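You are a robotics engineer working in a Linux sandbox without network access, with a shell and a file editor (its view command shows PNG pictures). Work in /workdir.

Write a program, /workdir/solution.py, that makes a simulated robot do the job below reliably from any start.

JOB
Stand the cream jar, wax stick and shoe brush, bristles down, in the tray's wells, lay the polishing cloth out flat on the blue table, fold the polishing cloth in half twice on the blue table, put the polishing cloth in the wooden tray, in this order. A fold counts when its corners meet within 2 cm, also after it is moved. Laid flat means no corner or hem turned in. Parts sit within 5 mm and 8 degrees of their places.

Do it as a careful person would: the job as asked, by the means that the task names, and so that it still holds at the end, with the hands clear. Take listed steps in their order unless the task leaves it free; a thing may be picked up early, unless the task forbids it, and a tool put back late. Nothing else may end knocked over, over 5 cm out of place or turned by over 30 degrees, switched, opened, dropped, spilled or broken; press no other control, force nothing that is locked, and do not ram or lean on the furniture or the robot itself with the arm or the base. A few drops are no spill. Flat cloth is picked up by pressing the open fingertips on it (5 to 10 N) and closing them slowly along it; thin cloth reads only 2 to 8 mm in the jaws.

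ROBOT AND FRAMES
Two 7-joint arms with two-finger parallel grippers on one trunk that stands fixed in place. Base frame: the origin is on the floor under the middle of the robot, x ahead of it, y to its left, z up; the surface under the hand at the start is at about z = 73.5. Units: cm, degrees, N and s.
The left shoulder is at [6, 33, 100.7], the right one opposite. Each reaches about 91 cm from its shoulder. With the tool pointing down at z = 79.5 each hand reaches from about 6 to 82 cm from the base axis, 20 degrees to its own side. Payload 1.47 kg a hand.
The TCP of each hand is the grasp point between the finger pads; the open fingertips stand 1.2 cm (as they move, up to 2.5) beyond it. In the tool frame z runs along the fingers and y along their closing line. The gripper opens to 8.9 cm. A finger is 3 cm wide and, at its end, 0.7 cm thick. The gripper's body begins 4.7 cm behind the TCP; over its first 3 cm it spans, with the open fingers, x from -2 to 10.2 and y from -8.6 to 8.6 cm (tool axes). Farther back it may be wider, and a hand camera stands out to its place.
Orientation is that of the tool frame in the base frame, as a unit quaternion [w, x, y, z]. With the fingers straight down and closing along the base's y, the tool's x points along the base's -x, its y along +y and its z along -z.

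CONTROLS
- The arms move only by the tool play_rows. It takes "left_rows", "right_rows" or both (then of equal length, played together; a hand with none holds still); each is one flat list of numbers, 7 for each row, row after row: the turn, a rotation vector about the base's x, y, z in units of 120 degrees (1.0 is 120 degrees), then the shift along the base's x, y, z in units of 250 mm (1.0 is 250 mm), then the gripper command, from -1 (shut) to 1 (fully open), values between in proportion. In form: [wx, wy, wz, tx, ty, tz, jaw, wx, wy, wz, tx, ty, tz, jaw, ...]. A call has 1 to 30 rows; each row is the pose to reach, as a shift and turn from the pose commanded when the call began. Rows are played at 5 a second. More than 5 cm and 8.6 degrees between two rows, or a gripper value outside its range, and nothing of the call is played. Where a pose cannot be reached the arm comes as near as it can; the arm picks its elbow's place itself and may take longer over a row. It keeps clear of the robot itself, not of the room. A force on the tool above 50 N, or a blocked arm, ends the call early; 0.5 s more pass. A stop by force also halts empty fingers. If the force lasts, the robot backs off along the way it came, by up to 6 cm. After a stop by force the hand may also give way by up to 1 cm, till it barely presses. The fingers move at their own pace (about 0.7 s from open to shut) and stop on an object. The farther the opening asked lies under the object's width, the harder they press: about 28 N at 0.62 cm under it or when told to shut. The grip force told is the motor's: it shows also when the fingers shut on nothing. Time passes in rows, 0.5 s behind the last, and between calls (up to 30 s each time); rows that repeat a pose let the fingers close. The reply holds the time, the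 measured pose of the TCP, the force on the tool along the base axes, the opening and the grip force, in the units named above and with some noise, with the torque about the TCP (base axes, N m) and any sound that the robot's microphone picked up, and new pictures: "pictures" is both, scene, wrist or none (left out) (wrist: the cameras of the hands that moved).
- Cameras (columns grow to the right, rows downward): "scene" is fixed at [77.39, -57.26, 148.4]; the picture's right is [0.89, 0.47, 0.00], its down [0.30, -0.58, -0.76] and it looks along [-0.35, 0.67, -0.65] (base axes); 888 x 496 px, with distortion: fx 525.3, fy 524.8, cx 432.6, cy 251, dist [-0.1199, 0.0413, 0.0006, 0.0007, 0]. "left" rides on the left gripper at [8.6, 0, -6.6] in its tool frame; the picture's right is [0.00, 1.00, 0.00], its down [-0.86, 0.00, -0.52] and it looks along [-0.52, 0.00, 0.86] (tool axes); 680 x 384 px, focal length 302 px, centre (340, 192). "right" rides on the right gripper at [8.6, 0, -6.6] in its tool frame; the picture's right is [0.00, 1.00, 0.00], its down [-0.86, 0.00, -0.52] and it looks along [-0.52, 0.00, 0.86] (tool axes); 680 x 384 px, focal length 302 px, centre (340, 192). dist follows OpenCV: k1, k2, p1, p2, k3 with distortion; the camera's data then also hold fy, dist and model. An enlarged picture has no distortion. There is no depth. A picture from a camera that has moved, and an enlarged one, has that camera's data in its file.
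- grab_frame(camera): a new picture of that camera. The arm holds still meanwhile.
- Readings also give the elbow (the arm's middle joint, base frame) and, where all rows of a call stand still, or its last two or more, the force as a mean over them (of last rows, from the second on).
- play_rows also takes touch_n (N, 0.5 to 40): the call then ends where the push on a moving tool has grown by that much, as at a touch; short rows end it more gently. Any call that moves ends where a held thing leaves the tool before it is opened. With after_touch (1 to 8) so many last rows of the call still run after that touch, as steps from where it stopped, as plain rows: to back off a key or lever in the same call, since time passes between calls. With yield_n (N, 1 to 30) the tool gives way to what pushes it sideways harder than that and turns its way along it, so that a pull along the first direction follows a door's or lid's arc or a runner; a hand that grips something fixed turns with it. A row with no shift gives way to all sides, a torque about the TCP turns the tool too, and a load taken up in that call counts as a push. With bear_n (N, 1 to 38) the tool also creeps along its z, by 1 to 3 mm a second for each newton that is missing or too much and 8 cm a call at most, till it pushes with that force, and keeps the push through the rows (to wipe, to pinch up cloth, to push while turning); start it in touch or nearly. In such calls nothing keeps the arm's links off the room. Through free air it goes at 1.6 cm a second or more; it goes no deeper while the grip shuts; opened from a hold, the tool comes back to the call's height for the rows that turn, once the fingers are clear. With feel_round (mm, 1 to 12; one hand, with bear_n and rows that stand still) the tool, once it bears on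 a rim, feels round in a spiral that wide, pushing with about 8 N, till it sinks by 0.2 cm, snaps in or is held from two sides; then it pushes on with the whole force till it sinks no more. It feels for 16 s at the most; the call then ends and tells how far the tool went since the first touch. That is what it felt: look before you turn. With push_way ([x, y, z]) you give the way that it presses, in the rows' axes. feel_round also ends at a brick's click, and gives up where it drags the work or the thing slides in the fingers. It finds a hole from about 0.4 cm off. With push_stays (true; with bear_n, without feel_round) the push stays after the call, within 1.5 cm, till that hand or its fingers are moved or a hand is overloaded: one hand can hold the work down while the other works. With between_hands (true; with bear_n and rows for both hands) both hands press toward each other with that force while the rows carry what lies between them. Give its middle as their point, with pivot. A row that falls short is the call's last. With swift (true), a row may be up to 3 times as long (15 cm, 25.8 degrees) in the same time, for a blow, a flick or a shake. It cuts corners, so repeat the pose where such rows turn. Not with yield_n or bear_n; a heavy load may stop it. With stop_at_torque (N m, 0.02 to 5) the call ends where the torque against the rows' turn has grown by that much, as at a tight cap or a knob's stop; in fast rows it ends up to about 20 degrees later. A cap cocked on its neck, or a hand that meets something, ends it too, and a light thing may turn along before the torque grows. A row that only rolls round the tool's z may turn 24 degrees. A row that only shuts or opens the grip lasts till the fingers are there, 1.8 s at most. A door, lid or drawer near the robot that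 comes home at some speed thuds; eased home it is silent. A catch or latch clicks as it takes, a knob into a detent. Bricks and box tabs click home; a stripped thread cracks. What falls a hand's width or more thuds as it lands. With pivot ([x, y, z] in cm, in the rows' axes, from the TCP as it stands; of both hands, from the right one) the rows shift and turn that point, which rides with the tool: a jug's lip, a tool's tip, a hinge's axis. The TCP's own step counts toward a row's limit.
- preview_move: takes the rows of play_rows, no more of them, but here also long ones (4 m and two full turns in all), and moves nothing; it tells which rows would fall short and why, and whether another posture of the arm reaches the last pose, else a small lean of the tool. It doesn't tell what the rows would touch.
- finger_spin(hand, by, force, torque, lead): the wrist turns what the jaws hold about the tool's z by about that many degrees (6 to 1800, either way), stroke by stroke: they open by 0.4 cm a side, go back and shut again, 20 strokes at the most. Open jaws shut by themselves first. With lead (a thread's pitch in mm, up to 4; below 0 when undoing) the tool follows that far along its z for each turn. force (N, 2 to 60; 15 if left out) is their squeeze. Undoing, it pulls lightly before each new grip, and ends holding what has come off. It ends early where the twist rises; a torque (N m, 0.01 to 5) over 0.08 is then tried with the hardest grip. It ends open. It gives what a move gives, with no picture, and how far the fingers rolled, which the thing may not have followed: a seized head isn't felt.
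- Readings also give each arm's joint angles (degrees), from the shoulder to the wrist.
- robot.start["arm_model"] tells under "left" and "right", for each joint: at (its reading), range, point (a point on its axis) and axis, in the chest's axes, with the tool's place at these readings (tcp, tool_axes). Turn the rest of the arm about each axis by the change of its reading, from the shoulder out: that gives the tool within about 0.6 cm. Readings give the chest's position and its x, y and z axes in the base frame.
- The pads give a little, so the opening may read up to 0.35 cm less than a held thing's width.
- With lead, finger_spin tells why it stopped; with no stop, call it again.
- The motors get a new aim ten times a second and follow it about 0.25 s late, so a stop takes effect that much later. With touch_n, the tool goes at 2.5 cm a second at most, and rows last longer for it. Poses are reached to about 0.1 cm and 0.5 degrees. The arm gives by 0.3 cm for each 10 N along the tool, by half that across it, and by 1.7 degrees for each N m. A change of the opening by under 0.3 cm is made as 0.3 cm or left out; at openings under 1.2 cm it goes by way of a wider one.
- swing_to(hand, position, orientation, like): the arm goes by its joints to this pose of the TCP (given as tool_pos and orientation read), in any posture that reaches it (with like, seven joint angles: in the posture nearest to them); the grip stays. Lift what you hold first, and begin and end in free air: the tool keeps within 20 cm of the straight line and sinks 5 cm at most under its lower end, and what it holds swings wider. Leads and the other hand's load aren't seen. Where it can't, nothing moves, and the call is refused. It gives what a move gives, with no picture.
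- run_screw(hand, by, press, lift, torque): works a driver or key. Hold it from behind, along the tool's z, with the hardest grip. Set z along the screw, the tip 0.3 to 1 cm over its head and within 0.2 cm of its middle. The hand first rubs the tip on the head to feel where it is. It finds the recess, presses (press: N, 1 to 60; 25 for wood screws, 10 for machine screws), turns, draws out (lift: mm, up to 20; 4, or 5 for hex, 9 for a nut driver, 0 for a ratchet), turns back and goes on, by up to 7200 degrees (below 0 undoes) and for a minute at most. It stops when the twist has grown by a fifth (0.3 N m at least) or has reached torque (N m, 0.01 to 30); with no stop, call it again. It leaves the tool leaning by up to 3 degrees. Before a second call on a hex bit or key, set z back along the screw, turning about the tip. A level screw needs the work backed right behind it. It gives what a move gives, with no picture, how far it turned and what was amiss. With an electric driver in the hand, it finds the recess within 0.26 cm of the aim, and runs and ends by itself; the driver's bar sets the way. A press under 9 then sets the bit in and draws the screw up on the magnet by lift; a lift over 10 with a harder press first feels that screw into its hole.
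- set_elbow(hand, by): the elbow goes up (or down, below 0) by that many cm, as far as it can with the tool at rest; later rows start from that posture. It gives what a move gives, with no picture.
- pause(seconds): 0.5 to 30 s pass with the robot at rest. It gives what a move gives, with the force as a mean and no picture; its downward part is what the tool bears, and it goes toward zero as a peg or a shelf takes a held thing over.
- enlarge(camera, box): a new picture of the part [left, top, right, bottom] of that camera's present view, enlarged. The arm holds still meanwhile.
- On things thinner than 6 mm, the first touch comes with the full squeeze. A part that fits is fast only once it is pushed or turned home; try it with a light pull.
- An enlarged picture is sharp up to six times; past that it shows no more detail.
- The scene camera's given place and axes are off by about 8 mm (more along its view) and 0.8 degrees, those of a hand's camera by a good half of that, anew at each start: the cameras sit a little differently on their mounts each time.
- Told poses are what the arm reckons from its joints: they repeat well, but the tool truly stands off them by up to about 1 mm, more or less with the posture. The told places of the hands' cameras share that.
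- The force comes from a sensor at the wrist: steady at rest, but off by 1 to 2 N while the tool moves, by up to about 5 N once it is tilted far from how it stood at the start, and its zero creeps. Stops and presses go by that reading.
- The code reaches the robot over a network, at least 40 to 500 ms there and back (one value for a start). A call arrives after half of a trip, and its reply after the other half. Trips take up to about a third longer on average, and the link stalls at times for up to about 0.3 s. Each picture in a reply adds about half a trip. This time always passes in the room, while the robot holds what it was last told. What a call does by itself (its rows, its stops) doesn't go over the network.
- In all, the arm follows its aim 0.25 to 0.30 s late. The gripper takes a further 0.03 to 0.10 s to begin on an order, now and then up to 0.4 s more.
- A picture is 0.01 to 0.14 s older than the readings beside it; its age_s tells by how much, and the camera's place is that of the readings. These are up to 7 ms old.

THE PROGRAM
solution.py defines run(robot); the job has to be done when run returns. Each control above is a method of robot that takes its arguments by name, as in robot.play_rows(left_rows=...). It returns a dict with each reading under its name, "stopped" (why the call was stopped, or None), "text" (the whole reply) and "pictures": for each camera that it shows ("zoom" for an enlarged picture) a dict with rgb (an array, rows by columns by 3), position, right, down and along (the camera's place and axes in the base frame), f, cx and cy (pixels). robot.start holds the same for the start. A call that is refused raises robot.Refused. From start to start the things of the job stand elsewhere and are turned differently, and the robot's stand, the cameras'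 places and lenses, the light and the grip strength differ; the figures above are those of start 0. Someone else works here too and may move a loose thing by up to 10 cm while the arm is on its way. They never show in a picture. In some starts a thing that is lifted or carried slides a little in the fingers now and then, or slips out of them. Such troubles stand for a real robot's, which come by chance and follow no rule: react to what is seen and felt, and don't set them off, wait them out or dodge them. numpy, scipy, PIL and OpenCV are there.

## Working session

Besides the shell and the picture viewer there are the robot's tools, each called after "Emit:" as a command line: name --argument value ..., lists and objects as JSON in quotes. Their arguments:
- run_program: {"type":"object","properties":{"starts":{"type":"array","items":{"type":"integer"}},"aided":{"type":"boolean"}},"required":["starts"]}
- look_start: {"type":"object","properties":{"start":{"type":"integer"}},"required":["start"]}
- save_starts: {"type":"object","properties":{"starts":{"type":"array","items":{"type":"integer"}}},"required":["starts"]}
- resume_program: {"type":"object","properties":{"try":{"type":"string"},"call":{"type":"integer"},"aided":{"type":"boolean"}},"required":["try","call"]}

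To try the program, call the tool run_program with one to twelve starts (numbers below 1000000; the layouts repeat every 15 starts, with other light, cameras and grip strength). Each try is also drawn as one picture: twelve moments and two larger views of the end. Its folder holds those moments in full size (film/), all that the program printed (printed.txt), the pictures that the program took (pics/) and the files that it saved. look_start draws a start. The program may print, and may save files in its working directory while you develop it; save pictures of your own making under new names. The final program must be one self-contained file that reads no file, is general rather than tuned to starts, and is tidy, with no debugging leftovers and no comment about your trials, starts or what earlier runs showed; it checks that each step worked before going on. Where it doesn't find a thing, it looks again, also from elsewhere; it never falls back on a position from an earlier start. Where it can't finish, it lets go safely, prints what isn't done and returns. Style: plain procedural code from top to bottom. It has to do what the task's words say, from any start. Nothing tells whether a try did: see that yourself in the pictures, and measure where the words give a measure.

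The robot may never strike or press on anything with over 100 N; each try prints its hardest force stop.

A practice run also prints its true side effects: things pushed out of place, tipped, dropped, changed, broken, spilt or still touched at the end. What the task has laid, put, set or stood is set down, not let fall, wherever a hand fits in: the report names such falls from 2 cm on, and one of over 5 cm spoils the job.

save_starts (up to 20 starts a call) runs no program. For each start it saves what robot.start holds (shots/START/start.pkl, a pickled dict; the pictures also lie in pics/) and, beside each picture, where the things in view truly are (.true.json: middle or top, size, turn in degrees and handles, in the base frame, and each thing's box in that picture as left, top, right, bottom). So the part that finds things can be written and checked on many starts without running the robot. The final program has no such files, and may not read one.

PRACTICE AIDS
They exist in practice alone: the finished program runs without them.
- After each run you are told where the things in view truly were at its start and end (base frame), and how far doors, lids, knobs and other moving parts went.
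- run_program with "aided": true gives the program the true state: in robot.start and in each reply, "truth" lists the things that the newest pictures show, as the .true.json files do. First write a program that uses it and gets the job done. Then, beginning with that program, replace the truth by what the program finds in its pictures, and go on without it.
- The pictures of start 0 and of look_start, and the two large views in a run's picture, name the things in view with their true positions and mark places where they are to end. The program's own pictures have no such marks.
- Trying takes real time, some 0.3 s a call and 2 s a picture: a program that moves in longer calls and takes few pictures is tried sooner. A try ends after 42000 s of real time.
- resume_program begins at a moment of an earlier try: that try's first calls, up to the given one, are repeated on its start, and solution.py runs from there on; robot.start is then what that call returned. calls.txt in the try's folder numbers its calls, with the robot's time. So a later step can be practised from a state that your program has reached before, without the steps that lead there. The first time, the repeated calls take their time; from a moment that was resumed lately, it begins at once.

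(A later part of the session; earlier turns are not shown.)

```bash
cd /workdir && cat src/b_vision.py
```

```text
# ---------------------------------------------------------------- cameras

def take_picture(hand):
    """A picture from a hand's camera, with what is needed to measure in it."""
    reply = S["robot"].grab_frame(camera=hand)
    S['calls'] = S.get('calls', 0) + 1; S['truth'] = reply.get('truth', [])  #DBG
    return prepare(reply["pictures"][hand], hand, opening(hand))


def prepare(raw, hand, width):
    rgb = np.ascontiguousarray(raw["rgb"])
    picture = {"hand": hand, "width": width, "rgb": rgb, "f": raw["f"],
               "centre": np.array([raw["cx"], raw["cy"]]) - 0.5,
               "told_place": np.array(raw["position"], float),
               "told_axes": np.array([raw["right"], raw["down"], raw["along"]], float)}
    picture["log"] = np.log(cv2.GaussianBlur(rgb.astype(np.float32), (0, 0), 0.8) + 12)
    picture["clear"] = ~finger_mask(picture)
    picture['n'] = S.get('calls', 0)  #DBG
    return picture


def camera_of(picture, mount=None):
    """The camera's place and axes, corrected for how it sits on its mount."""
    mount = S["mount"][picture["hand"]] if mount is None else mount
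    turn = Rotation.from_rotvec(np.radians(mount[3:])).as_matrix()
    return picture["told_place"] + mount[:3] @ picture["told_axes"], turn @ picture["told_axes"]


def project(picture, points, mount=None):
    place, axes = camera_of(picture, mount)
    seen = (np.asarray(points) - place) @ axes.T
    return seen[..., :2] / np.maximum(seen[..., 2:], 0.1) * picture["f"] + picture["centre"]


def on_level(picture, pixels, height):
    """Where the rays through these pixels meet the level at this height over the table."""
    place, axes = camera_of(picture)
    flat = (np.asarray(pixels, float) - picture["centre"]) / picture["f"]
    rays = flat @ axes[:2] + axes[2]
    return place + rays * (S["z"] + height - place[2]) / np.minimum(rays[..., 2:], -0.05)


def sample(image, pixels):
    """The image's values at these pixels; zero outside it."""
    grid = np.asarray(pixels, np.float32).reshape(-1, pixels.shape[-2], 2)
    values = cv2.remap(np.asarray(image, np.float32), grid, None, cv2.INTER_LINEAR)
    return values.reshape(pixels.shape[:-1] + image.shape[2:])


def hull_mask(picture, points, grow=0):
    mask = np.zeros(picture["rgb"].shape[:2], np.uint8)
    pixels = np.clip(project(picture, points), -3000, 3000)
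    cv2.fillConvexPoly(mask, cv2.convexHull(np.round(pixels).astype(np.int32)), 1)
    return (cv2.dilate(mask, np.ones((2 * grow + 1,) * 2, np.uint8)) if grow else mask) > 0


def finger_mask(picture):
    """The pixels that the camera's own fingers may cover."""
    right, down, along = picture["told_axes"]
    sin, cos = np.sin(np.radians(CAMERA_PITCH)), np.cos(np.radians(CAMERA_PITCH))
    axes = np.array([-cos * down - sin * along, right, cos * along - sin * down])
    half, tip = picture["width"] / 2, tip_length(picture["width"])
    mask = np.zeros(picture["rgb"].shape[:2], bool)
    for side in (-1, 1):
        finger = np.array([[x, side * (half + y), tip - back] for x in (-1.5, 1.45)
                           for back, thick in ((0.1, 0.6), (1.5, 1.1), (5.0, 1.9), (6.2, 2.6)) for y in (0, thick)])
        mask |= hull_mask(picture, picture["told_place"] + (finger - CAMERA_IN_TOOL) @ axes,
                          grow=4 if S["mount"][picture["hand"]].any() else 16)
    return mask


def view_pose(xy, height, heading=0.0, slant=0.0):
    """The pose whose camera looks at this spot from this height, slanting back by so much."""
    lean = (CAMERA_PITCH - slant) * way(heading)
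    place = at_height(np.asarray(xy[:2]) + height * np.tan(np.radians(slant)) * way(heading), height)
    return pose(place - tool_axes(heading, lean) @ CAMERA_IN_TOOL, heading, lean)


def hues(picture):
    """Per pixel: how much redder than green, and how much greener than blue."""
    log = picture["log"]
    return log[..., 0] - log[..., 1], log[..., 1] - log[..., 2]


def measure_cast(picture):
    """The camera's colour cast, from how the lit blue table looks in it."""
    warm, yellow = hues(picture)
    blue = picture["clear"] & (warm < -0.07) & (yellow < 0.12)
    if blue.sum() < 3000:
        return np.zeros(2)
    lit = blue & (picture["log"][..., 2] >= np.percentile(picture["log"][..., 2][blue], 60))
    return (np.array([np.median(warm[lit]), np.median(yellow[lit])]) - [-0.23, -0.12]) * [0.4, 0.9]


def colours(picture):
    """Masks of the blue table, the yellow cloth, red, wood and pale things."""
    if "blue" not in picture:
        cast = S["cast"][picture["hand"]]
        warm, yellow = (hue - part for hue, part in zip(hues(picture), cast))
        clear = picture["clear"]
        picture["blue"] = clear & (warm < -0.035) & (yellow < 0.25)
        picture["red"] = clear & (warm > 0.12) & (warm - yellow > 0.2)
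        picture["cloth"] = clear & (yellow > 0.45 + 0.45 * np.maximum(warm, 0))
        picture["glaring"] = clear & (picture["log"][..., 1] > 5.35) & (warm < 0.09)
        picture["not blue"] = clear & ((yellow > 0.24) | (picture["log"][..., 0] > 5.3) & (warm + yellow > 0.03))
        rest = clear & ~picture["blue"] & ~picture["cloth"] & ~picture["red"]
        picture["pale"] = rest & (warm < 0.13) & (yellow < 0.36) & (picture["log"][..., 1] > 4.2)
        picture["wood"] = rest & (warm > 0.04) & (yellow > 0.14)
    return picture


def find_edges(picture, points, tangents, reach):
    """Look across a model's edge for the picture's edge: its pixels, normals and strength."""
    pixels = project(picture, points)
    along = unit(project(picture, points + 0.05 * tangents) - pixels)
    normals = along[:, ::-1] * [1, -1]
    steps = np.arange(-reach - 1.0, reach + 1.01, 0.5)
    lines = pixels[:, None] + normals[:, None] * steps[:, None]
    profile = sum(sample(picture["log"], lines + k * along[:, None]) for k in (-1.5, 0, 1.5)) / 3
    slope = np.diff(np.exp(profile / 2), axis=1)
    grey = slope.mean(2, keepdims=True)
    slope = np.hypot(grey[..., 0], 1.5 * length(slope - grey))
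    middles = (steps[1:] + steps[:-1]) / 2
    peaks = (slope[:, 1:-1] >= slope[:, :-2]) & (slope[:, 1:-1] >= slope[:, 2:])
    best = np.argmax(peaks * slope[:, 1:-1] * np.exp(-0.7 * (middles[1:-1] / reach) ** 2), axis=1) + 1
    before, peak, after = (slope[np.arange(len(best)), best + k] for k in (-1, 0, 1))
    offset = middles[best] + 0.25 * np.clip((after - before) / np.maximum(2 * peak - before - after, 1e-6), -1, 1)
    seen = sample(picture["clear"], lines).min(1) > 0.99
    strength = np.clip((peak - 0.04) / 0.12, 0, 1) * peaks.any(1)
    return pixels + normals * offset[:, None], normals, np.where(seen, strength, -1.0)


# ---------------------------------------------------------------- table and tray

def outline(corners, spacing):
    """Points along a closed polygon, with its direction at each."""
    points, tangents = [], []
    for a, b in zip(corners, np.roll(corners, -1, 0)):
        count = max(1, int(round(length(b - a) / spacing)))
        points += [a + (b - a) * (i + 0.5) / count for i in range(count)]
        tangents += [unit(b - a)] * count
    return np.array(points), np.array(tangents)


def tray_rims():
    rims = [outline(rectangle((0, 0), TRAY_SIZE), 1.0), outline(rectangle(BAY_MIDDLE, (BAY_SIZE,) * 2), 1.0),
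            outline(rectangle(WELLS["shoe brush"], (3.8, 8.9)), 0.5),
            outline(circle(WELLS["cream jar"], 2.37), 1.0), outline(circle(WELLS["wax stick"], 1.27, 16), 1.0)]
    return [np.pad(np.vstack(part), ((0, 0), (0, 1))) for part in zip(*rims)]


def on_tray(points, height=TRAY_HEIGHT, tray=None):
    """Base coordinates of points that are given along the tray's own axes."""
    x, y, turn = S["tray"] if tray is None else tray
    points = np.asarray(points, float)[..., :2]
    return points @ about(UP, turn).T[:2] + [x, y, S["z"] + height]


def map_points(low, high, cell, height):
    xs, ys = np.arange(low[0], high[0], cell), np.arange(low[1], high[1], cell)
    return np.stack(np.broadcast_arrays(xs[:, None], ys[None], S["z"] + height), -1)


def search_tray(pictures):
    """The tray's rough place and turn: where its rims meet the most edges."""
    cell = 0.25
    grid = map_points((25, -55), (95, 55), cell, TRAY_HEIGHT)
    slopes, seen = 0.0, 0.0
    for picture in pictures:
        pixels = project(picture, grid)
        clear = ndimage.minimum_filter(sample(picture["clear"], pixels), 7) > 0.99
        level = cv2.GaussianBlur(sample(picture["log"][..., 0], pixels), (0, 0), 1.0)
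        slope = np.stack(np.gradient(level), -1)
        slopes = slopes + slope / np.hypot(length(slope), 0.04)[..., None] * clear[..., None]
        seen = seen + clear
    slopes = slopes / np.maximum(seen, 1)[..., None]
    points, tangents = tray_rims()
    outside = np.abs(points[:, :2] / TRAY_SIZE).max(1) > 0.499
    best = (-np.inf, None)
    for turn in np.arange(-180, 180, 2.0):
        spin = about(UP, turn)[:2, :2]
        cells = np.round(points[:, :2] @ spin.T / cell).astype(int) + 70
        normals = (tangents[:, [1, 0]] * [1, -1]) @ spin.T * np.where(outside, -1, 1)[:, None]
        kernel = np.zeros((141, 141, 2), np.float32)
        np.add.at(kernel, tuple(cells.T), normals)
        score = sum(cv2.filter2D(slopes[..., k].astype(np.float32), -1, kernel[..., k],
                                 borderType=cv2.BORDER_CONSTANT) for k in (0, 1))
        if score.max() > best[0]:
            best = (score.max(), [*grid[np.unravel_index(score.argmax(), score.shape)][:2], turn])
    note('search_tray', best[0] / len(points), np.array(best[1]))  #DBG
    return np.array(best[1])


def fit_tray(pictures, tray, calibrate=False, reaches=(6, 4, 2.5, 2)):
    """Refine the tray's place, and the cameras' mounts if asked; also tells the share that fits."""
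    points, tangents = tray_rims()
    hands = sorted({picture["hand"] for picture in pictures}) if calibrate else []
    start = np.concatenate([tray, *[S["mount"][hand] for hand in hands]])
    values = start.copy()

    def misfit(trial):
        mounts = {hand: trial[3 + 6 * i:9 + 6 * i] for i, hand in enumerate(hands)}
        rims = on_tray(points, tray=trial[:3])
        errors = [((project(picture, rims, mounts.get(picture["hand"])) - found) * normals).sum(1)
                  * np.maximum(strength, 0) for picture, (found, normals, strength) in zip(pictures, edges)]
        return np.concatenate([*errors, 0.1 * (trial[:3] - start[:3]), trial[3:]])

    for reach in reaches:
        rims, turned = on_tray(points, tray=values[:3]), tangents @ about(UP, values[2]).T
        edges = [find_edges(picture, rims, turned, reach) for picture in pictures]
        values = least_squares(misfit, values, loss="cauchy", f_scale=reach / 4, max_nfev=12).x
        S["mount"].update({hand: values[3 + 6 * i:9 + 6 * i] for i, hand in enumerate(hands)})
    strength = np.concatenate([edge[2] for edge in edges])
    fits = (np.abs(misfit(values)[:len(strength)]) < 1.0) & (strength > 0.5)
    return values[:3], fits.sum() / max((strength >= 0).sum(), 40)


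def measure_table(pictures):
    """The blue table's lowest and highest x and y."""
    grid = map_points((20, -70), (105, 70), 0.4, 0.0)
    blue = np.any([sample(colours(picture)["blue"], project(picture, grid)) > 0.5 for picture in pictures], 0)
    labels, count = ndimage.label(ndimage.binary_opening(blue, iterations=2))
    if not count:
        return None
    spots = grid[labels == np.argmax(np.bincount(labels[labels > 0]))][:, :2]
    return np.percentile(spots, [0.1, 99.9], axis=0) + [[-0.2], [0.2]]


# ---------------------------------------------------------------- finding the three things
# A thing's frame is (middle of its foot, its axes).

def rounded_block(size, radius, low, high):
    corners = rectangle((0, 0), np.array(size) - 2 * radius)
    return np.vstack([lathe((0.4 * radius, low), (radius, low + 0.6 * radius), (radius, high - radius),
                            (0.75 * radius, high - 0.3 * radius), (0.1 * radius, high))[::2] + [*corner, 0]
                      for corner in corners])


# The convex parts of each thing, from the top down; the colour is that of the part named by "tinted".
THINGS = {
    "cream jar": {"width": 4.4, "span": 4.4, "height": 4.0, "grip": 3.1, "colour": "pale", "tinted": 0,
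                  "parts": [lathe((2.25, 3.95)), lathe((2.2, 0.0), (2.25, 3.95))]},
    "wax stick": {"width": 2.2, "span": 2.2, "height": 5.8, "grip": 3.0, "colour": "red", "tinted": 1,
                  "parts": [lathe((0.93, 3.9), (0.93, 5.2), (0.58, 5.8)), lathe((1.1, 0.0), (1.1, 3.9))]},
    "shoe brush": {"width": 3.4, "span": 8.5, "height": 3.5, "grip": 2.8, "colour": "wood", "tinted": 0,
                   "parts": [rounded_block((8.5, 3.43), 0.6, 1.7, 3.5),
                             np.vstack([np.c_[rectangle((0, 0), (7.9, 2.9)), [z] * 4] for z in (0.0, 1.7)])]},
}


def placed(points, frame):
    return frame[0] + np.asarray(points) @ frame[1].T


def middle_of(name, frame):
    return placed(UP * THINGS[name]["height"] / 2, frame)


def silhouette(picture, points, count=48):
    """Points along the outline of a convex body as this picture shows it, with directions."""
    order = cv2.convexHull(project(picture, points).astype(np.float32), returnPoints=False)[:, 0]
    corners = points[np.append(order, order[0])]
    run = np.append(0, np.cumsum(length(np.diff(project(picture, corners), axis=0))))
    marks = (np.arange(count) + 0.5) * run[-1] / count
    side = np.clip(np.searchsorted(run, marks) - 1, 0, len(order) - 1)
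    share = ((marks - run[side]) / np.maximum(run[side + 1] - run[side], 1e-6))[:, None]
    return corners[side] * (1 - share) + corners[side + 1] * share, unit(corners[side + 1] - corners[side])


def appearance(name, picture, frame, hidden=0.0):
    """The thing's visible edges, as points and directions, and the pixels that should have its colour."""
    covered, edges, masks = np.zeros_like(picture["clear"]), [], []
    for part in THINGS[name]["parts"]:
        body = placed(np.maximum(part, [-9, -9, hidden]), frame)
        points, tangents = silhouette(picture, body)
        edges.append(np.c_[points, tangents][sample(covered, project(picture, points)) < 0.5])
        masks.append(hull_mask(picture, body) & ~covered & picture["clear"])
        covered |= hull_mask(picture, body, grow=1)
    return *np.hsplit(np.vstack(edges), 2), masks[THINGS[name]["tinted"]]


def agreement(name, picture, frame, hidden=0.0):
    """How well the picture shows the thing at this frame, by edges all round it and by colour: 0 to 1."""
    points, tangents, tinted = appearance(name, picture, frame, hidden)
    middle, pixels = middle_of(name, frame), project(picture, points)
    tolerance = max(1.4, 0.08 * picture["f"] / length(middle - picture["told_place"]))
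    found, _, strength = find_edges(picture, points, tangents, tolerance + 1)
    fits = (length(found - pixels) < tolerance) & (strength > 0.4)
    sectors = np.floor(np.arctan2(*(pixels - pixels.mean(0)).T) * 4 / np.pi) % 8
    shares = sorted(fits[own].mean() for own in [(sectors == k) & (strength >= 0) for k in range(8)] if own.sum() > 1)
    if len(shares) < 3:
        return 0.0
    coloured = colours(picture)[THINGS[name]["colour"]][tinted].sum() / max(tinted.sum(), 10)
    return (np.mean(shares) + np.mean(shares[:(len(shares) + 1) // 3])) / 2 * min(1.0, 0.15 + coloured / 0.5)


def fit_thing(name, pictures, frame, shifts, turns=(), slack=0.8, hidden=0.0):
    """Move a thing's frame along and about these axes till its outline fits; also tells how well."""
    shifts, turns = np.reshape(shifts, (-1, 3)), np.reshape(turns, (-1, 3))
    middle = middle_of(name, frame)

    def moved(values):
        turn = Rotation.from_rotvec(values[len(shifts):] @ turns / 4).as_matrix()
        return middle + values[:len(shifts)] @ shifts + turn @ (frame[0] - middle), turn @ frame[1]

    def misfit(values):
        trial = moved(values)
        return np.concatenate([((project(picture, placed(own, trial)) - found) * normals).sum(1)
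                               * np.maximum(strength, 0)
                               for picture, own, found, normals, strength in edges] + [0.6 * values])

    values = np.zeros(len(shifts) + len(turns))
    scale = max(picture["f"] / length(middle - picture["told_place"]) for picture in pictures)
    for reach in np.maximum(np.array([1, 0.7, 0.4, 0.2, 0.1]) * slack * scale, 2.0):
        current, edges = moved(values), []
        for picture in pictures:
            points, tangents, _ = appearance(name, picture, current, hidden)
            edges.append((picture, (points - current[0]) @ current[1], *find_edges(picture, points, tangents, reach)))
        values = least_squares(misfit, values, loss="cauchy", f_scale=reach / 4, max_nfev=6).x
    return moved(values), np.mean([agreement(name, picture, moved(values), hidden) for picture in pictures])


def fit_standing(name, pictures, frame, slacks=(0.3, 0.9), hidden=0.0):
    turns = [UP] if name == "shoe brush" else []
    return max((fit_thing(name, pictures, frame, np.eye(3)[:2], turns, slack, hidden) for slack in slacks),
               key=lambda fit: fit[1])


def over_tray(points, margin=0.0, middle=(0.0, 0.0), size=TRAY_SIZE):
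    local = (np.asarray(points)[..., :2] - S["tray"][:2]) @ about(UP, S["tray"][2])[:2, :2]
    return (np.abs(local - middle) < np.array(size) / 2 + margin).all(-1)


def over_bay(points, margin=0.0):
    return over_tray(points, margin, BAY_MIDDLE, BAY_SIZE)


def over_table(points, margin=0.0):
    xy = np.asarray(points)[..., :2]
    return ((xy > S["table"][0] - margin) & (xy < S["table"][1] + margin)).all(-1)


def standing_guesses(name, picture):
    """Frames at which the thing may stand on the table, by its colour and the outline of its top."""
    thing, cell = THINGS[name], 0.2
    mask = colours(picture)[thing["colour"]]
    if name == "wax stick":
        count, _, stats, middles = cv2.connectedComponentsWithStats(mask.astype(np.uint8))
        spots = [on_level(picture, middles[i], 1.8) for i in range(1, count) if stats[i, 4] >= 8]
        return [(at_height(spot, 0), np.eye(3)) for spot in spots if over_table(spot, np.array([0, 4]))][:6]
    grid = map_points(S["table"][0] - 10, S["table"][1] + 10, cell, thing["height"] - 0.2)
    pixels = project(picture, grid)
    level = cv2.GaussianBlur(sample(picture["log"], pixels), (0, 0), 0.8)
    down, across = np.gradient(level, axis=(0, 1))
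    tensor = np.stack([(down * down).sum(-1), (down * across).sum(-1), (across * across).sum(-1)], -1)
    tensor = (tensor / (tensor[..., :1] + tensor[..., 2:] + 0.006)).astype(np.float32)
    inside = sample(mask, pixels)
    top = circle((0, 0), 2.2, 40) if name == "cream jar" else rectangle((0, 0), (8.4, 3.3))
    scores, turns = [], np.arange(0, 180, 6.0 if name == "shoe brush" else 180.0)
    for turn in turns:
        corners = top @ about(UP, turn)[:2, :2].T
        points, tangents = outline(corners, 0.3)
        rim, body = np.zeros((51, 51, 3), np.float32), np.zeros((51, 51), np.float32)
        np.add.at(rim, tuple(np.round(points / cell).astype(int).T + 25),
                  np.c_[tangents[:, 1] ** 2, -2 * tangents[:, 0] * tangents[:, 1], tangents[:, 0] ** 2])
        cv2.fillConvexPoly(body, np.round(0.8 * corners[:, ::-1] / cell).astype(np.int32) + 25, 1.0)
        edge = sum(cv2.filter2D(tensor[..., k], -1, rim[..., k]) for k in range(3)) / len(points)
        scores.append(edge * cv2.filter2D(inside, -1, body / body.sum()))
    score = np.max(scores, 0) * (over_table(grid, np.array([-1, 5])) & ~over_tray(grid))
    peaks = np.argwhere((score == ndimage.maximum_filter(score, 15)) & (score > 0.2))
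    peaks = sorted(map(tuple, peaks), key=lambda peak: -score[peak])[:3]
    return [(at_height(grid[peak], 0), about(UP, turns[np.argmax([s[peak] for s in scores])])) for peak in peaks]


def in_view(picture, point, margin=15):
    pixel = project(picture, point)
    size = np.array(picture["clear"].shape[::-1])
    return bool((pixel > margin).all() and (pixel < size - margin).all()
                and picture["clear"][int(pixel[1]), int(pixel[0])])


def search_thing(name, pictures, least=0.33):
    """The frame of the thing where these pictures show it best, or None."""
    found = []
    for picture in pictures:
        for guess in standing_guesses(name, picture):
            frame, quality = fit_standing(name, [picture], guess)
            others = [other for other in pictures if other is not picture and in_view(other, middle_of(name, frame))]
            if others and quality > 0.3:
                quality = 0.6 * quality + 0.4 * fit_standing(name, others, frame, [0.5])[1]
            misses = sum(length(spot - frame[0]) < 2.0 for spot in S["misses"])
            found += [(frame, quality - 0.1 * ~over_table(frame[0]) - 0.15 * misses)] if quality > least else []
    note('search', name, *[(f[0][:2], round(float(q), 2)) for f, q in found])  #DBG
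    return max(found, key=lambda fit: fit[1], default=[None])[0]
```

```bash
cd /workdir && cat src/d_cloth.py src/e_spread.py
```

```text
# ---------------------------------------------------------------- seeing the cloth

def tray_mask(picture):
    corners = rectangle((0, 0), np.array(TRAY_SIZE) + 1.0)
    return hull_mask(picture, np.vstack([on_tray(corners, 0.0), on_tray(corners, 6.5)]))


def cloth_outline(pictures, height=0.2):
    """The outline of the cloth on the table, anticlockwise, with a point every 0.2 cm; or None."""
    grid = map_points(S["table"][0] - 4, S["table"][1] + 4, 0.1, height)
    inside, seen = True, False
    for picture in pictures:
        pixels = project(picture, grid)
        shown = sample(picture["clear"], pixels) > 0.99
        plain = over_table(grid, -1.5) & (sample(tray_mask(picture), pixels) < 0.01)
        yellow = sample(colours(picture)["cloth"], pixels) + over_bay(grid, -0.8) * sample(picture["glaring"], pixels)
        cloth = np.where(plain, sample(picture["not blue"], pixels), yellow)
        inside = inside & (~shown | (cloth > 0.5))
        seen = seen | shown
    mask = cv2.morphologyEx((inside & seen).astype(np.uint8), cv2.MORPH_OPEN, np.ones((3, 3), np.uint8))
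    mask = cv2.morphologyEx(mask, cv2.MORPH_CLOSE, cv2.getStructuringElement(cv2.MORPH_ELLIPSE, (13, 13)))
    contours = cv2.findContours(mask, cv2.RETR_EXTERNAL, cv2.CHAIN_APPROX_NONE)[0]
    contour = max(contours, key=cv2.contourArea, default=None)
    if contour is None or cv2.contourArea(contour) < 3000:
        return None
    points = ndimage.gaussian_filter1d(grid[contour[:, 0, 1], contour[:, 0, 0], :2], 1.5, axis=0, mode="wrap")
    points = points if area(points) > 0 else points[::-1]
    run = np.append(0, np.cumsum(length(np.roll(points, -1, 0) - points)))
    return np.stack([np.interp(np.arange(0, run[-1], 0.2), run[:-1], own, period=run[-1]) for own in points.T], 1)


def cross(a, b):
    return a[..., 0] * b[..., 1] - a[..., 1] * b[..., 0]


def area(polygon):
    return cross(polygon, np.roll(polygon, -1, 0)).sum() / 2


def straight_run(points):
    """How far these outline points go on nearly straight, in cm."""
    for count in range(10, min(len(points), 170), 3):
        aside = cross(points[3:count] - points[3], unit(points[count] - points[3]))
        if np.abs(aside).max() > 0.15 + 0.008 * count:
            break
    return 0.2 * count


def outline_corners(line):
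    """The outline's jutting points, each with its tip, the ways of its two legs and how like a corner it is."""
    before, after = unit(np.roll(line, 10, 0) - line), unit(np.roll(line, -10, 0) - line)
    bend = 180 - np.degrees(np.arctan2(cross(after, before), (after * before).sum(1))) % 360
    corners = []
    for index in np.flatnonzero((bend == ndimage.maximum_filter1d(bend, 17, mode="wrap")) & (bend > 30)):
        ahead = np.roll(line, -index, 0)
        sides = ahead, np.roll(ahead[::-1], 1, 0)
        legs = [unit(side[12:18].mean(0) - side[3:9].mean(0)) for side in sides]
        angle = np.degrees(np.arctan2(cross(*legs), legs[0] @ legs[1])) % 360
        starts = [side[3:9].mean(0) for side in sides]
        tip = starts[0] + legs[0] * cross(starts[1] - starts[0], legs[1]) / max(cross(*legs), 0.2)
        runs = [straight_run(side) for side in sides]
        likeness = (np.exp(-((angle - 88) / 22) ** 2) * np.exp(-(length(tip - line[index]) / 0.7) ** 2)
                    * np.prod(np.clip(np.array(runs) / 8, 0, 1) ** 0.5))
        corners.append({"index": index, "tip": tip if length(tip - line[index]) < 1 else line[index], "legs": legs,
                        "angle": angle, "runs": runs, "likeness": likeness})
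    return corners


# ---------------------------------------------------------------- handling the cloth

PINCH_WIDTH = 4.0
EMPTY, ONE_LAYER, TWO_LAYERS, WEDGED = 0.1, 0.17, 0.37, 0.9


def lane():
    """The y of the middle of the free table beside the tray."""
    (_, right), (_, left) = S["table"]
    sides = on_tray(rectangle((0, 0), TRAY_SIZE))[:, 1]
    return (right + sides.min()) / 2 if sides.min() - right > left - sides.max() else (left + sides.max()) / 2


def look_at_cloth(middle=None):
    """Pictures from both hands, looking down on the free part of the table."""
    middle = np.array([57.0, lane()] if middle is None else middle)
    views = {hand: reaching(hand, *view_pose(middle + [-5.0, SIDE[hand] * 13.0], 40.0)) for hand in HANDS}
    move({hand: [raised(hand, 12.0), views[hand]] for hand in HANDS}, step=4.8,
         widths=dict.fromkeys(HANDS, FULL_OPEN), settle=2)
    for hand in HANDS:
        unwind(hand)
    pictures = [take_picture(hand) for hand in HANDS]
    note('LOOK', cloth_truth())  #DBG
    return pictures
def cloth_truth():  #DBG
    t = tr('polishing cloth')  #DBG
    return (t['own_corners'], t['lies_open'], t['top_z']) if t else None  #DBG
def snap(tag):  #DBG
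    S['truth'] = S['robot'].grab_frame(camera='scene').get('truth', []); note('snap', tag, cloth_truth(), *[(tcp(h), opening(h)) for h in HANDS])  #DBG
def dump(tag, **k):  #DBG
    pickle.dump({'S': {k: v for k, v in S.items() if k not in ('robot', 'now')}, **{a: [{x: y for x, y in p.items() if x in ('hand', 'width', 'rgb', 'f', 'centre', 'told_place', 'told_axes')} for p in b] if a == 'pictures' else b for a, b in k.items()}}, open('d%03d_%s.pkl' % (S['calls'], tag), 'wb'))  #DBG


def has_moved(line, picture):
    """Whether this picture shows bare table where the cloth's rim should be."""
    rim = line + unit(np.roll(line, -5, 0) - np.roll(line, 5, 0))[:, ::-1] * [-0.8, 0.8]
    pixels = project(picture, np.c_[rim, np.full(len(rim), S["z"] + 0.2)])
    bare = sample(colours(picture)["blue"], pixels).sum() / max(sample(picture["clear"], pixels).sum(), 30)
    note('bare', bare)  #DBG
    return bare > 0.2


def pinch_pose(spot, heading, pitch=0.0, width=PINCH_WIDTH):
    """The pose at which the fingertips rest on the table at this spot."""
    lean = pitch * way(heading)
    axes = tool_axes(heading, lean)
    return pose(at_height(spot, 0.0) - tip_length(width) * axes[:, 2] + 1.2 * np.sign(pitch) * axes[:, 0], heading, lean)


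def hand_points(hand_pose, width=PINCH_WIDTH):
    return in_base(np.vstack([finger_points(width), body_points(width)]), hand_pose)


def pinch_options(line, corner):
    """For each hand the poses that pinch the cloth near an outline's corner, each with its cost."""
    cell, options = 0.1, {hand: [] for hand in HANDS}
    mask = cv2.fillPoly(np.zeros((200, 200), np.uint8), [np.int32(np.round((line - corner["tip"]) / cell)) + 100], 1)
    depth = cell * ndimage.distance_transform_edt(mask)
    offsets = np.mgrid[-6.4:6.5:0.2, -6.4:6.5:0.2].reshape(2, -1).T
    offsets = offsets[over_table(corner["tip"] + offsets, -2.5)]
    for heading in angle_of(corner["legs"][0]) + np.arange(0, 360, 15):
        tips = rectangle((0, 0), (1.8, PINCH_WIDTH + 1.2)) @ about(UP, heading)[:2, :2].T
        fitting = offsets[sample(depth, (offsets[:, None] + tips) / cell + 100).min(1) >= 0.6]
        for hand in HANDS if len(fitting) else ():
            offset, own = fitting[np.argmin(length(fitting))], nearest_turn(heading, outward(hand, corner["tip"]))
            for pitch in sorted(range(-25, 26, 5), key=abs):
                hand_pose = pinch_pose(corner["tip"] + offset, own, pitch)
                cost = strain(hand, hand_pose) + abs(pitch) / 8 + length(offset) / 2
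                if cost < np.inf and clearance(hand_points(hand_pose), None) > 0.4:
                    options[hand].append((cost, hand_pose))
                    break
    return options


def rub(pushes, widths):
    """Open or shut the fingertips slowly, pressed down so far; a hand that slides keeps one of them at rest."""
    rows = {}
    for hand, push in pushes.items():
        start, slide, (_, y, z) = opening(hand), S["pinched"][hand][1], axes_now(hand).T
        rows[hand] = [[0, 0, 0, *(slide * (w - start) / 2 * y - (tip_length(w) - tip_length(start)) * z - push * UP) / 25,
                       jaw_command(w)] for w in [widths[0], *widths, widths[-1], widths[-1]]]
    S["width"].update(dict.fromkeys(pushes, widths[-1]))
    play(rows)


def hover_over(hand, grasp):
    return reaching(hand, *shifted(grasp, 7.0 * UP), spare=0.3)


def hover(grasps, line, width):
    """Bring the open hands over these grasps; tells whether the cloth is still where it was seen."""
    travel({hand: hover_over(hand, own) for hand, own in grasps.items()}, dict.fromkeys(grasps, width), height=10.0)
    return not has_moved(line, take_picture(next(iter(grasps))))


def pinch(grasps, width, pushes, slides):
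    """Press the open fingertips on the cloth, close them and lift a little."""
    move({hand: [shifted(own, 1.4 * UP)] for hand, own in grasps.items()}, step=0.5, settle=0, touch_n=6.0,
         widths=dict.fromkeys(grasps, width))
    for hand, own in grasps.items():
        go(hand, shifted(own, -0.5 * UP), step=0.25, settle=0, touch_n=3.0)
    note('touched', *[(tcp(h) - grasps[h][0], force(h)[2]) for h in grasps])  #DBG
    S["pinched"].update({hand: (width, slide) for hand, slide in zip(grasps, slides)})
    rub(dict(zip(grasps, pushes)), np.linspace(width, 0.0, int(width / 0.45)))
    note('closed', *[(opening(h), S['now'][h + '_grip_force'], force(h)[2]) for h in grasps])  #DBG
    move({hand: [shifted(pose_now(hand), 1.5 * UP)] for hand in grasps}, step=0.75, settle=2)
    note('lifted', *[(h, opening(h), S['now'][h + '_grip_force']) for h in grasps])  #DBG


def pinch_rim(grasps, line):
    """Pinch the cloth near its rim, with the inner fingers at rest; gives the hands that then hold it."""
    holding = []
    for attempt in range(3):
        inward = {hand: unit(line.mean(0) - own[0][:2]) for hand, own in grasps.items() if hand not in holding}
        pinch({hand: shifted(grasps[hand], 0.5 * attempt * np.append(own, 0.0)) for hand, own in inward.items()},
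              PINCH_WIDTH, (0.42, 0.42),
              [np.clip(1.5 * own @ way(grasps[hand][1] + 90), -1, 1) for hand, own in inward.items()])
        holding = [hand for hand in grasps if opening(hand) >= ONE_LAYER]
        if len(holding) == len(grasps):
            break
        release([hand for hand in grasps if hand not in holding])
    return holding


def release(hands):
    """Set the pinched cloth down and rub the pinched ridge flat with the opening fingertips."""
    for hand in hands:
        touch_down(hand, tcp(hand)[2] - S["z"] - tip_length(0.0) + 0.2, push=2.5, step=0.25)
    rub(dict.fromkeys(hands, 0.12), [0.0, *np.linspace(1.0, min(S["pinched"][hands[0]][0] + 1.0, FULL_OPEN), 8)])
    move({hand: [raised(hand, 8.0)] for hand in hands}, step=2.0, settle=0)


def tip_pose(hand, xy, height, heading, lean=(0.0, 0.0)):
    """The pose with the shut fingertips at this place, leaning outward if need be."""
    tip = at_height(xy, height)
    _, _, lean = reaching(hand, tip - tip_length(0.0) * tool_axes(heading, lean)[:, 2], heading, lean, spare=0.8)
    return pose(tip - tip_length(0.0) * tool_axes(heading, lean)[:, 2], heading, lean)


# ---------------------------------------------------------------- laying the cloth out
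# A lay is a list of stations: how far the fingertips are beyond the table's near edge, how far each hand is
# to its own side of where it would be in the lane, and how high.

LAY_BY_ONE = [(12.0, -6.0, 39.0), (4.0, -11.0, 39.0), (6.0, -10.0, 34.0), (23.0, 2.0, 14.0), (37.0, 12.0, 1.5)]
LAY_OVER_EDGE = [(10.0, 0.0, 33.0), (-5.0, 0.0, 33.0), (-5.0, 0.0, 15.0), (6.0, 0.0, 9.0), (24.0, 0.0, 4.0),
                 (32.0, 0.0, 1.2)]
LAY_TOWARD = [(38.0, 0.0, 33.0), (42.0, 0.0, 31.0), (38.0, 0.0, 25.0), (24.0, 0.0, 11.0), (13.0, 0.0, 3.5),
              (5.5, 0.0, 1.2)]


def along_lane(stations, gap, headings):
    """The hands' paths through these stations, side by side at this gap."""
    return {hand: [tip_pose(hand, (S["table"][0][0] + x, lane() + SIDE[hand] * (gap / 2 + aside)), height, heading)
                   for x, aside, height in stations] for hand, heading in headings.items()}


def side_by_side(grasps):
    """The gap between these grasps, and their headings once the hands have turned to stand side by side."""
    if len(grasps) == 1:
        return 0.0, {hand: float(np.clip(own[1], -60, 60)) for hand, own in grasps.items()}
    between = (grasps["left"][0] - grasps["right"][0])[:2]
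    return length(between), {hand: own[1] + nearest_turn(90.0 - angle_of(between), 0.0) for hand, own in grasps.items()}


def lifted_off(grasps):
    by = [min(0.0, 60.0 - np.mean([own[0][0] for own in grasps.values()])) / 2, 0.0, 14.0]
    return {hand: reaching(hand, *shifted(own, by)) for hand, own in grasps.items()}


def hang_and_lay(hands, stations):
    """Lift the pinched cloth till it hangs free, draw it taut and lay it out through these stations."""
    grasps = {hand: pose_now(hand) for hand in hands}
    gap, headings = side_by_side(grasps)
    stopped = (move({hand: [own] for hand, own in lifted_off(grasps).items()}, step=3.0, settle=0)
               or move(along_lane(stations[:1], gap, headings), step=3.0))
    if len(hands) == 2 and not stopped:
        move(along_lane(stations[:1], 34.0, headings), step=0.25, settle=0, touch_n=2.0)
        gap = side_by_side({hand: pose_now(hand) for hand in hands})[0] - 0.5
        note('taut', gap, opening('left'), opening('right'))  #DBG
    if stopped or move(along_lane(stations, gap, headings), step=2.5):
        put_cloth_down(hands)
    else:
        release(hands)


def put_cloth_down(hands):
    """After a carry has failed, lay the cloth down with a hand that still holds it."""
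    holding = [hand for hand in hands if opening(hand) > EMPTY]
    note('put down', hands, holding)  #DBG
    if len(hands) == 2 and holding:
        set_jaws({OTHER[holding[0]]: PINCH_WIDTH})
        park(OTHER[holding[0]])
        hang_and_lay(holding[:1], LAY_BY_ONE)
    elif holding:
        release(holding)


def pinch_places(line):
    """The outline's most promising corners, and the ends of the straight edges that run from the best of them."""
    places = sorted(outline_corners(line), key=lambda corner: -corner["likeness"] + corner["angle"] / 500)[:7]
    for corner, k in product(places[:3], (0, 1)):
        index = (corner["index"] + (1 - 2 * k) * int(corner["runs"][k] / 0.2 - 10)) % len(line)
        if corner["runs"][k] > 15 and min(length(line[index] - place["tip"]) for place in places) > 3:
            places.append({"tip": line[index], "legs": [corner["legs"][k]] * 2, "runs": [0.0, 0.0],
                           "angle": 180.0, "likeness": 0.0})
    for place in places:
        place["trust"] = 0.3 if any(length(place["tip"] - spot) < 8 for spot in S["doubtful"]) else 1.0
        place["odds"] = place["trust"] * place["likeness"]
        place["worth"] = 5 * place["odds"] + place["trust"] * np.clip((150 - place["angle"]) / 40, 0, 1.5)
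        place["options"] = pinch_options(line, place)
    return places


def on_edge(corner, place):
    """The odds that this place lies on the cloth's edge that runs from this corner."""
    between = place["tip"] - corner["tip"]
    return corner["odds"] * any(leg @ unit(between) > 0.93 and run > 0.8 * length(between) - 1
                                for leg, run in zip(corner["legs"], corner["runs"]))


def pinch_choices(line):
    """Ways to pinch the cloth, by how much they promise to open it: grasps, whether they hold a whole side
    and whether the cloth lies beyond the hands."""
    places = pinch_places(line)
    choices = [(place["worth"] - cost - 7, {hand: own}, False, False) for place, hand in product(places, HANDS)
               for cost, own in sorted(place["options"][hand], key=lambda option: option[0])[:1]]
    for a, b in product(places, places):
        between = a["tip"] - b["tip"]
        span, turn = length(between), nearest_turn(90.0 - angle_of(between), 0.0)
        if span < 13 or abs(turn) > 110 or max(a["trust"], b["trust"]) < 1:
            continue
        side = 26.5 < span < 31.5 and min(on_edge(a, b), on_edge(b, a)) > 0.3
        beyond = cross(line.mean(0) - b["tip"], between) > 0
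        worth = (a["worth"] + b["worth"] + 6 * (on_edge(a, b) + on_edge(b, a)) * min(1.0, span / 27)
                 + (0.5 + 4 * side) * (not beyond) - max(0.0, span - 31) - abs(turn) / 90)
        options = [sorted(((cost + (0.3 + 4 * side) * abs(way(own[1] + turn)[1]) + max(0.0, abs(own[1] + turn) - 100) / 5, own)
                           for cost, own in place["options"][hand]), key=lambda option: option[0])[:8]
                   for hand, place in zip(HANDS, (a, b))]
        pairs = sorted(((worth - left_cost - right_cost, {"left": left, "right": right}, side, beyond)
                        for (left_cost, left), (right_cost, right) in product(*options)), key=lambda pair: -pair[0])
        apart = (pair for pair in pairs if cdist(*map(hand_points, pair[1].values())).min() > 2.5)
        choices += islice(apart, 2)
    note('choices', *[(round(c[0], 1), [(o[0][:2].round(), round(o[1])) for o in c[1].values()], c[2], c[3]) for c in sorted(choices, key=lambda choice: -choice[0])[:1]])  #DBG
    return [choice[1:] for choice in sorted(choices, key=lambda choice: -choice[0])]


def can_lay(grasps, stations):
    """Whether the arms can reach these grasps and lay the cloth from them, with the idle one out of the way."""
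    lifted, laying = lifted_off(grasps), along_lane(stations, *side_by_side(grasps))
    paths = {hand: [*approach(hand, hover_over(hand, own), 10.0), own, lifted[hand], *laying[hand]]
             for hand, own in grasps.items()}
    park(*[hand for hand in HANDS if hand not in grasps])
    return reachable({hand: [kept_clear(own, PINCH_WIDTH) for own in poses] for hand, poses in paths.items()})


def flat_corners(line):
    """The cloth's four corners if it lies out flat, with nothing turned in; else None."""
    corners = [corner for corner in outline_corners(line) if corner["angle"] < 150]
    tips = np.array([corner["tip"] for corner in corners])
    sides = length(tips - np.roll(tips, 1, 0))
    note('square', sides, area(line), [round(c['angle']) for c in corners], [round(float(length(c['tip'] - line[c['index']])), 2) for c in corners])  #DBG
    if len(corners) != 4 or max(corner["angle"] for corner in corners) > 112:
        return None
    return tips if sides.min() > CLOTH_SIZE - 1.9 and area(line) > 0.93 * CLOTH_SIZE ** 2 else None


def spread_cloth():
    """Hang and lay the cloth till it lies flat; gives its outline, or None."""
    middle, lays = (66.0, lane()), []
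    for _ in range(12):
        pictures = look_at_cloth(middle)
        middle = None
        line = cloth_outline(pictures)
        if line is None:
            continue
        if flat_corners(line) is not None:
            dump('flat', pictures=pictures, line=line, truth=cloth_truth())  #DBG
            return line
        for grasps, side, beyond in pinch_choices(line)[:15]:
            toward = side and beyond and lays[-1:] != [LAY_TOWARD]
            stations = LAY_BY_ONE if len(grasps) == 1 else LAY_TOWARD if toward else LAY_OVER_EDGE
            if can_lay(grasps, stations):
                break
        else:
            continue
        dump('spread', pictures=pictures, line=line, grasps=grasps, truth=cloth_truth())  #DBG
        holding = pinch_rim(grasps, line) if hover(grasps, line, PINCH_WIDTH) else []
        if not holding:
            continue
        doubled = [hand for hand in holding if opening(hand) > TWO_LAYERS]
        if side and (doubled or len(holding) == 1) and not S["doubtful"]:
            S["doubtful"] = [own[0][:2] for hand, own in grasps.items() if hand in doubled or hand not in holding]
            release(holding)
            continue
        if len(holding) == 1:
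            park(OTHER[holding[0]])
            stations = LAY_BY_ONE
        note('LAY', stations[0], side, beyond, doubled)  #DBG
        hang_and_lay(holding, stations)
        S["doubtful"] = [tcp(hand)[:2] for hand in holding
                         if hand in doubled or not side or len(holding) == 1 or (beyond and not toward)]
        lays.append(stations)
    return None
```

```bash
cd /workdir && cat build.py ed.py cu.py v3.py lg.sh mont.py; ls runs | tail -15; ls runs/046*; cat runs/046*/log.txt | cut -c1-250
```

```text
import sys,glob,re
parts=sorted(glob.glob('src/[a-y]_*.py'))
mode=sys.argv[1] if len(sys.argv)>1 else 'dbg'
txt=''.join(open(p).read() for p in parts)
open('sol_lib.py','w').write(txt)
if mode=='final':
    txt=''.join(l for l in txt.splitlines(True) if not l.rstrip().endswith('#DBG'))
    txt=re.sub(r'\n{4,}','\n\n\n',txt)
elif mode!='dbg': txt+='\n\n'+open(mode).read()
open('solution.py','w').write(txt)
compile(txt,'solution.py','exec')
def sub(path, old, new, count=1):
    path='src/'+path
    t=open(path).read(); assert t.count(old)>=1, (path, old); open(path,'w').write(t.replace(old,new,count))
import cv2,glob,sys,numpy as np
from mont import mont
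fs=sorted(glob.glob('runs/%s/cu_*'%sys.argv[1]))
mont([cv2.resize(cv2.imread(f),None,fx=0.55,fy=0.55,interpolation=cv2.INTER_AREA) for f in fs],min(int(sys.argv[2]) if len(sys.argv)>2 else 5,len(fs)),'tmp/a.png',1,[f.split('cu_')[1][:-4] for f in fs])
import sys,glob
from t_d import *
ims=[]
for f in sorted(glob.glob(f'runs/{sys.argv[1]}/d*_see.pkl')):
    d,P=loadd(f); line=d['line']; c=line.mean(0)
    for p in P:
        g=map_points(c-17*(1 if area(line)>300 else .6),c+17*(1 if area(line)>300 else .6),0.1*(1 if area(line)>300 else .6),0.3)
        im=sample(p['rgb'],project(p,g))[::-1,::-1,::-1]
        ims.append(cv2.resize((255*(im/255)**.7).astype('u1'),(340,340)))
mont(ims[2:],4,'tmp/a.png',1)
#!/bin/bash
sed 's/array//g; s/np.float64//g; s/[()]//g; s/  */ /g; s/\[ /[/g; s/ ,/,/g' runs/$1/log.txt | cut -c1-${2:-260}
import sys,cv2,numpy as np
def mont(files,cols,out,scale=1.0,labels=None):
    ims=[cv2.imread(f) if isinstance(f,str) else f for f in files]
    ims=[cv2.resize(i,None,fx=scale,fy=scale,interpolation=cv2.INTER_AREA) for i in ims]
    h=max(i.shape[0] for i in ims); w=max(i.shape[1] for i in ims)
    rows=(len(ims)+cols-1)//cols
    M=np.zeros((rows*h,cols*w,3),np.uint8)
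    for k,i in enumerate(ims):
        r,c=divmod(k,cols); M[r*h:r*h+i.shape[0],c*w:c*w+i.shape[1]]=i
        l=labels[k] if labels else (files[k][-28:] if isinstance(files[k],str) else str(k))
        cv2.putText(M,l,(c*w+3,r*h+14),0,0.45,(0,0,0),3);cv2.putText(M,l,(c*w+3,r*h+14),0,0.45,(0,255,0),1)
    cv2.imwrite(out,M)
if __name__=='__main__':
    mont(sys.argv[4:],int(sys.argv[2]),sys.argv[1],float(sys.argv[3]))
032_start5
033_start5
034_start5
035_start5
036_start5
037_start5
038_start5
039_start5
040_start5
041_start5
042_start5
043_start5
044_start5
045_start5
046_start5
calls.txt
cu_012_a_4.52_0_f0.png
cu_014_b_4.56_1_f3.png
cu_015_c_1.53_0_f5.png
cu_016_d_0.92_28_f9.png
cu_016_dl_0.84_21_f3.png
cu_017_e_0.28_12_f0.png
cu_018_f_0.28_11_f3.png
d008_see.pkl
d026_see.pkl
film
film.png
log.txt
pics
printed.txt
solution.py
[418/0 #4] slid [ 1.5 -0.4  5.4] ('bottom 28.5 top 28.5', 'ends', array([-0.56, -0.73]), array([-0.49, -0.13])) ([[62.9, -11.8, 73.6], [34.4, -10.2, 73.6], [33.9, -10.3, 73.8], [62.3, -12.5, 74.2]], 0.51, 75.0)
[422/6 #8] LOOK ([[62.8, -11.7, 73.6], [33.9, -9.9, 73.6], [33.3, -10.0, 73.8], [62.2, -12.3, 74.1]], 0.52, 74.9)
[422/6 #8] folded? 1 15.07 30.49 443.37 ('DIST', [29.0, 0.6, 29.0, 1.0, 29.5, 28.4])
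[422/6 #8] ends [33.22 -2.43] [63.6  -5.02] 35.0
[422/6 #8] bite 1.25
[422/6 #8] reach True
[427/10 #10] bare 0.0
[435/22 #14] touched (array([ 0.02, -0.03,  0.23]), array([0.7, 0.4, 1. ])) (array([0.07, 0.05, 0.18]), array([-0.2, -0.3,  3. ]))
[440/42 #16] closed (0.84, 20.8, array([-14.3,   1.8,   3.2])) (0.92, 27.7, array([-18.5,  -0.2,   8.6])) ('bottom 28.7 top 28.5', 'ends', array([-0.56, -0.73]), array([-0.29, -0.12]))
[445/62 #17] snap carried ([[63.0, -11.3, 73.6], [49.6, -11.2, 85.8], [49.6, -11.4, 86.6], [62.5, -12.0, 74.1]], 0.31, 86.6) (array([49.6 ,  2.07, 87.5 ]), 0.28) (array([49.63, -9.46, 87.47]), 0.28)
[445/62 #17] ('DIST', [18.1, 0.8, 18.0, 1.0, 18.7, 17.4])
[448/81 #18] snap carried ([[64.9, -10.8, 73.6], [62.6, -12.3, 75.6], [62.8, -12.5, 76.2], [64.4, -11.6, 73.7]], 0.27, 76.3) (array([62.95,  0.79, 77.07]), 0.28) (array([ 63.04, -10.58,  77.16]), 0.28)
[448/81 #18] ('DIST', [3.4, 0.7, 3.1, 0.9, 3.7, 2.7])
[452/91 #20]    !! left hand out of reach, approached as far as the arm can: row 3 (row 3: the arm is stretched; short by 0.7 cm and 0.0 degrees)
[452/92 #21]    !! left hand out of reach, approached as far as the arm can: row 1 (row 1: the arm is stretched; short by 0.6 cm and 0.0 degrees)
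[453/93 #22]    !! left hand out of reach, approached as far as the arm can: row 1 (row 1: the arm is stretched; short by 1.2 cm and 0.0 degrees)
[460/97 #24] unwind left [-91.7, 10.2, 137.4, 122.3, -39.3, 48.3, 67.0] [-11.4, -10.4, 26.4, 124.5, -6.4, 35.1, 20.0]
[463/98 #24] unwind right [-108.8, 45.0, 134.9, 141.3, -57.2, 55.7, 55.3] [44.9, -10.2, -27.2, 123.6, -21.7, 37.5, 30.9]
[467/102 #26] LOOK ([[64.9, -10.8, 73.6], [63.5, -12.3, 74.9], [64.9, -12.2, 73.9], [64.4, -11.6, 73.8]], 0.27, 75.4)
[467/102 #26] folded? 2 15.2 15.62 225.01 ('DIST', [2.4, 1.7, 0.8, 1.0, 1.4, 1.6])
```

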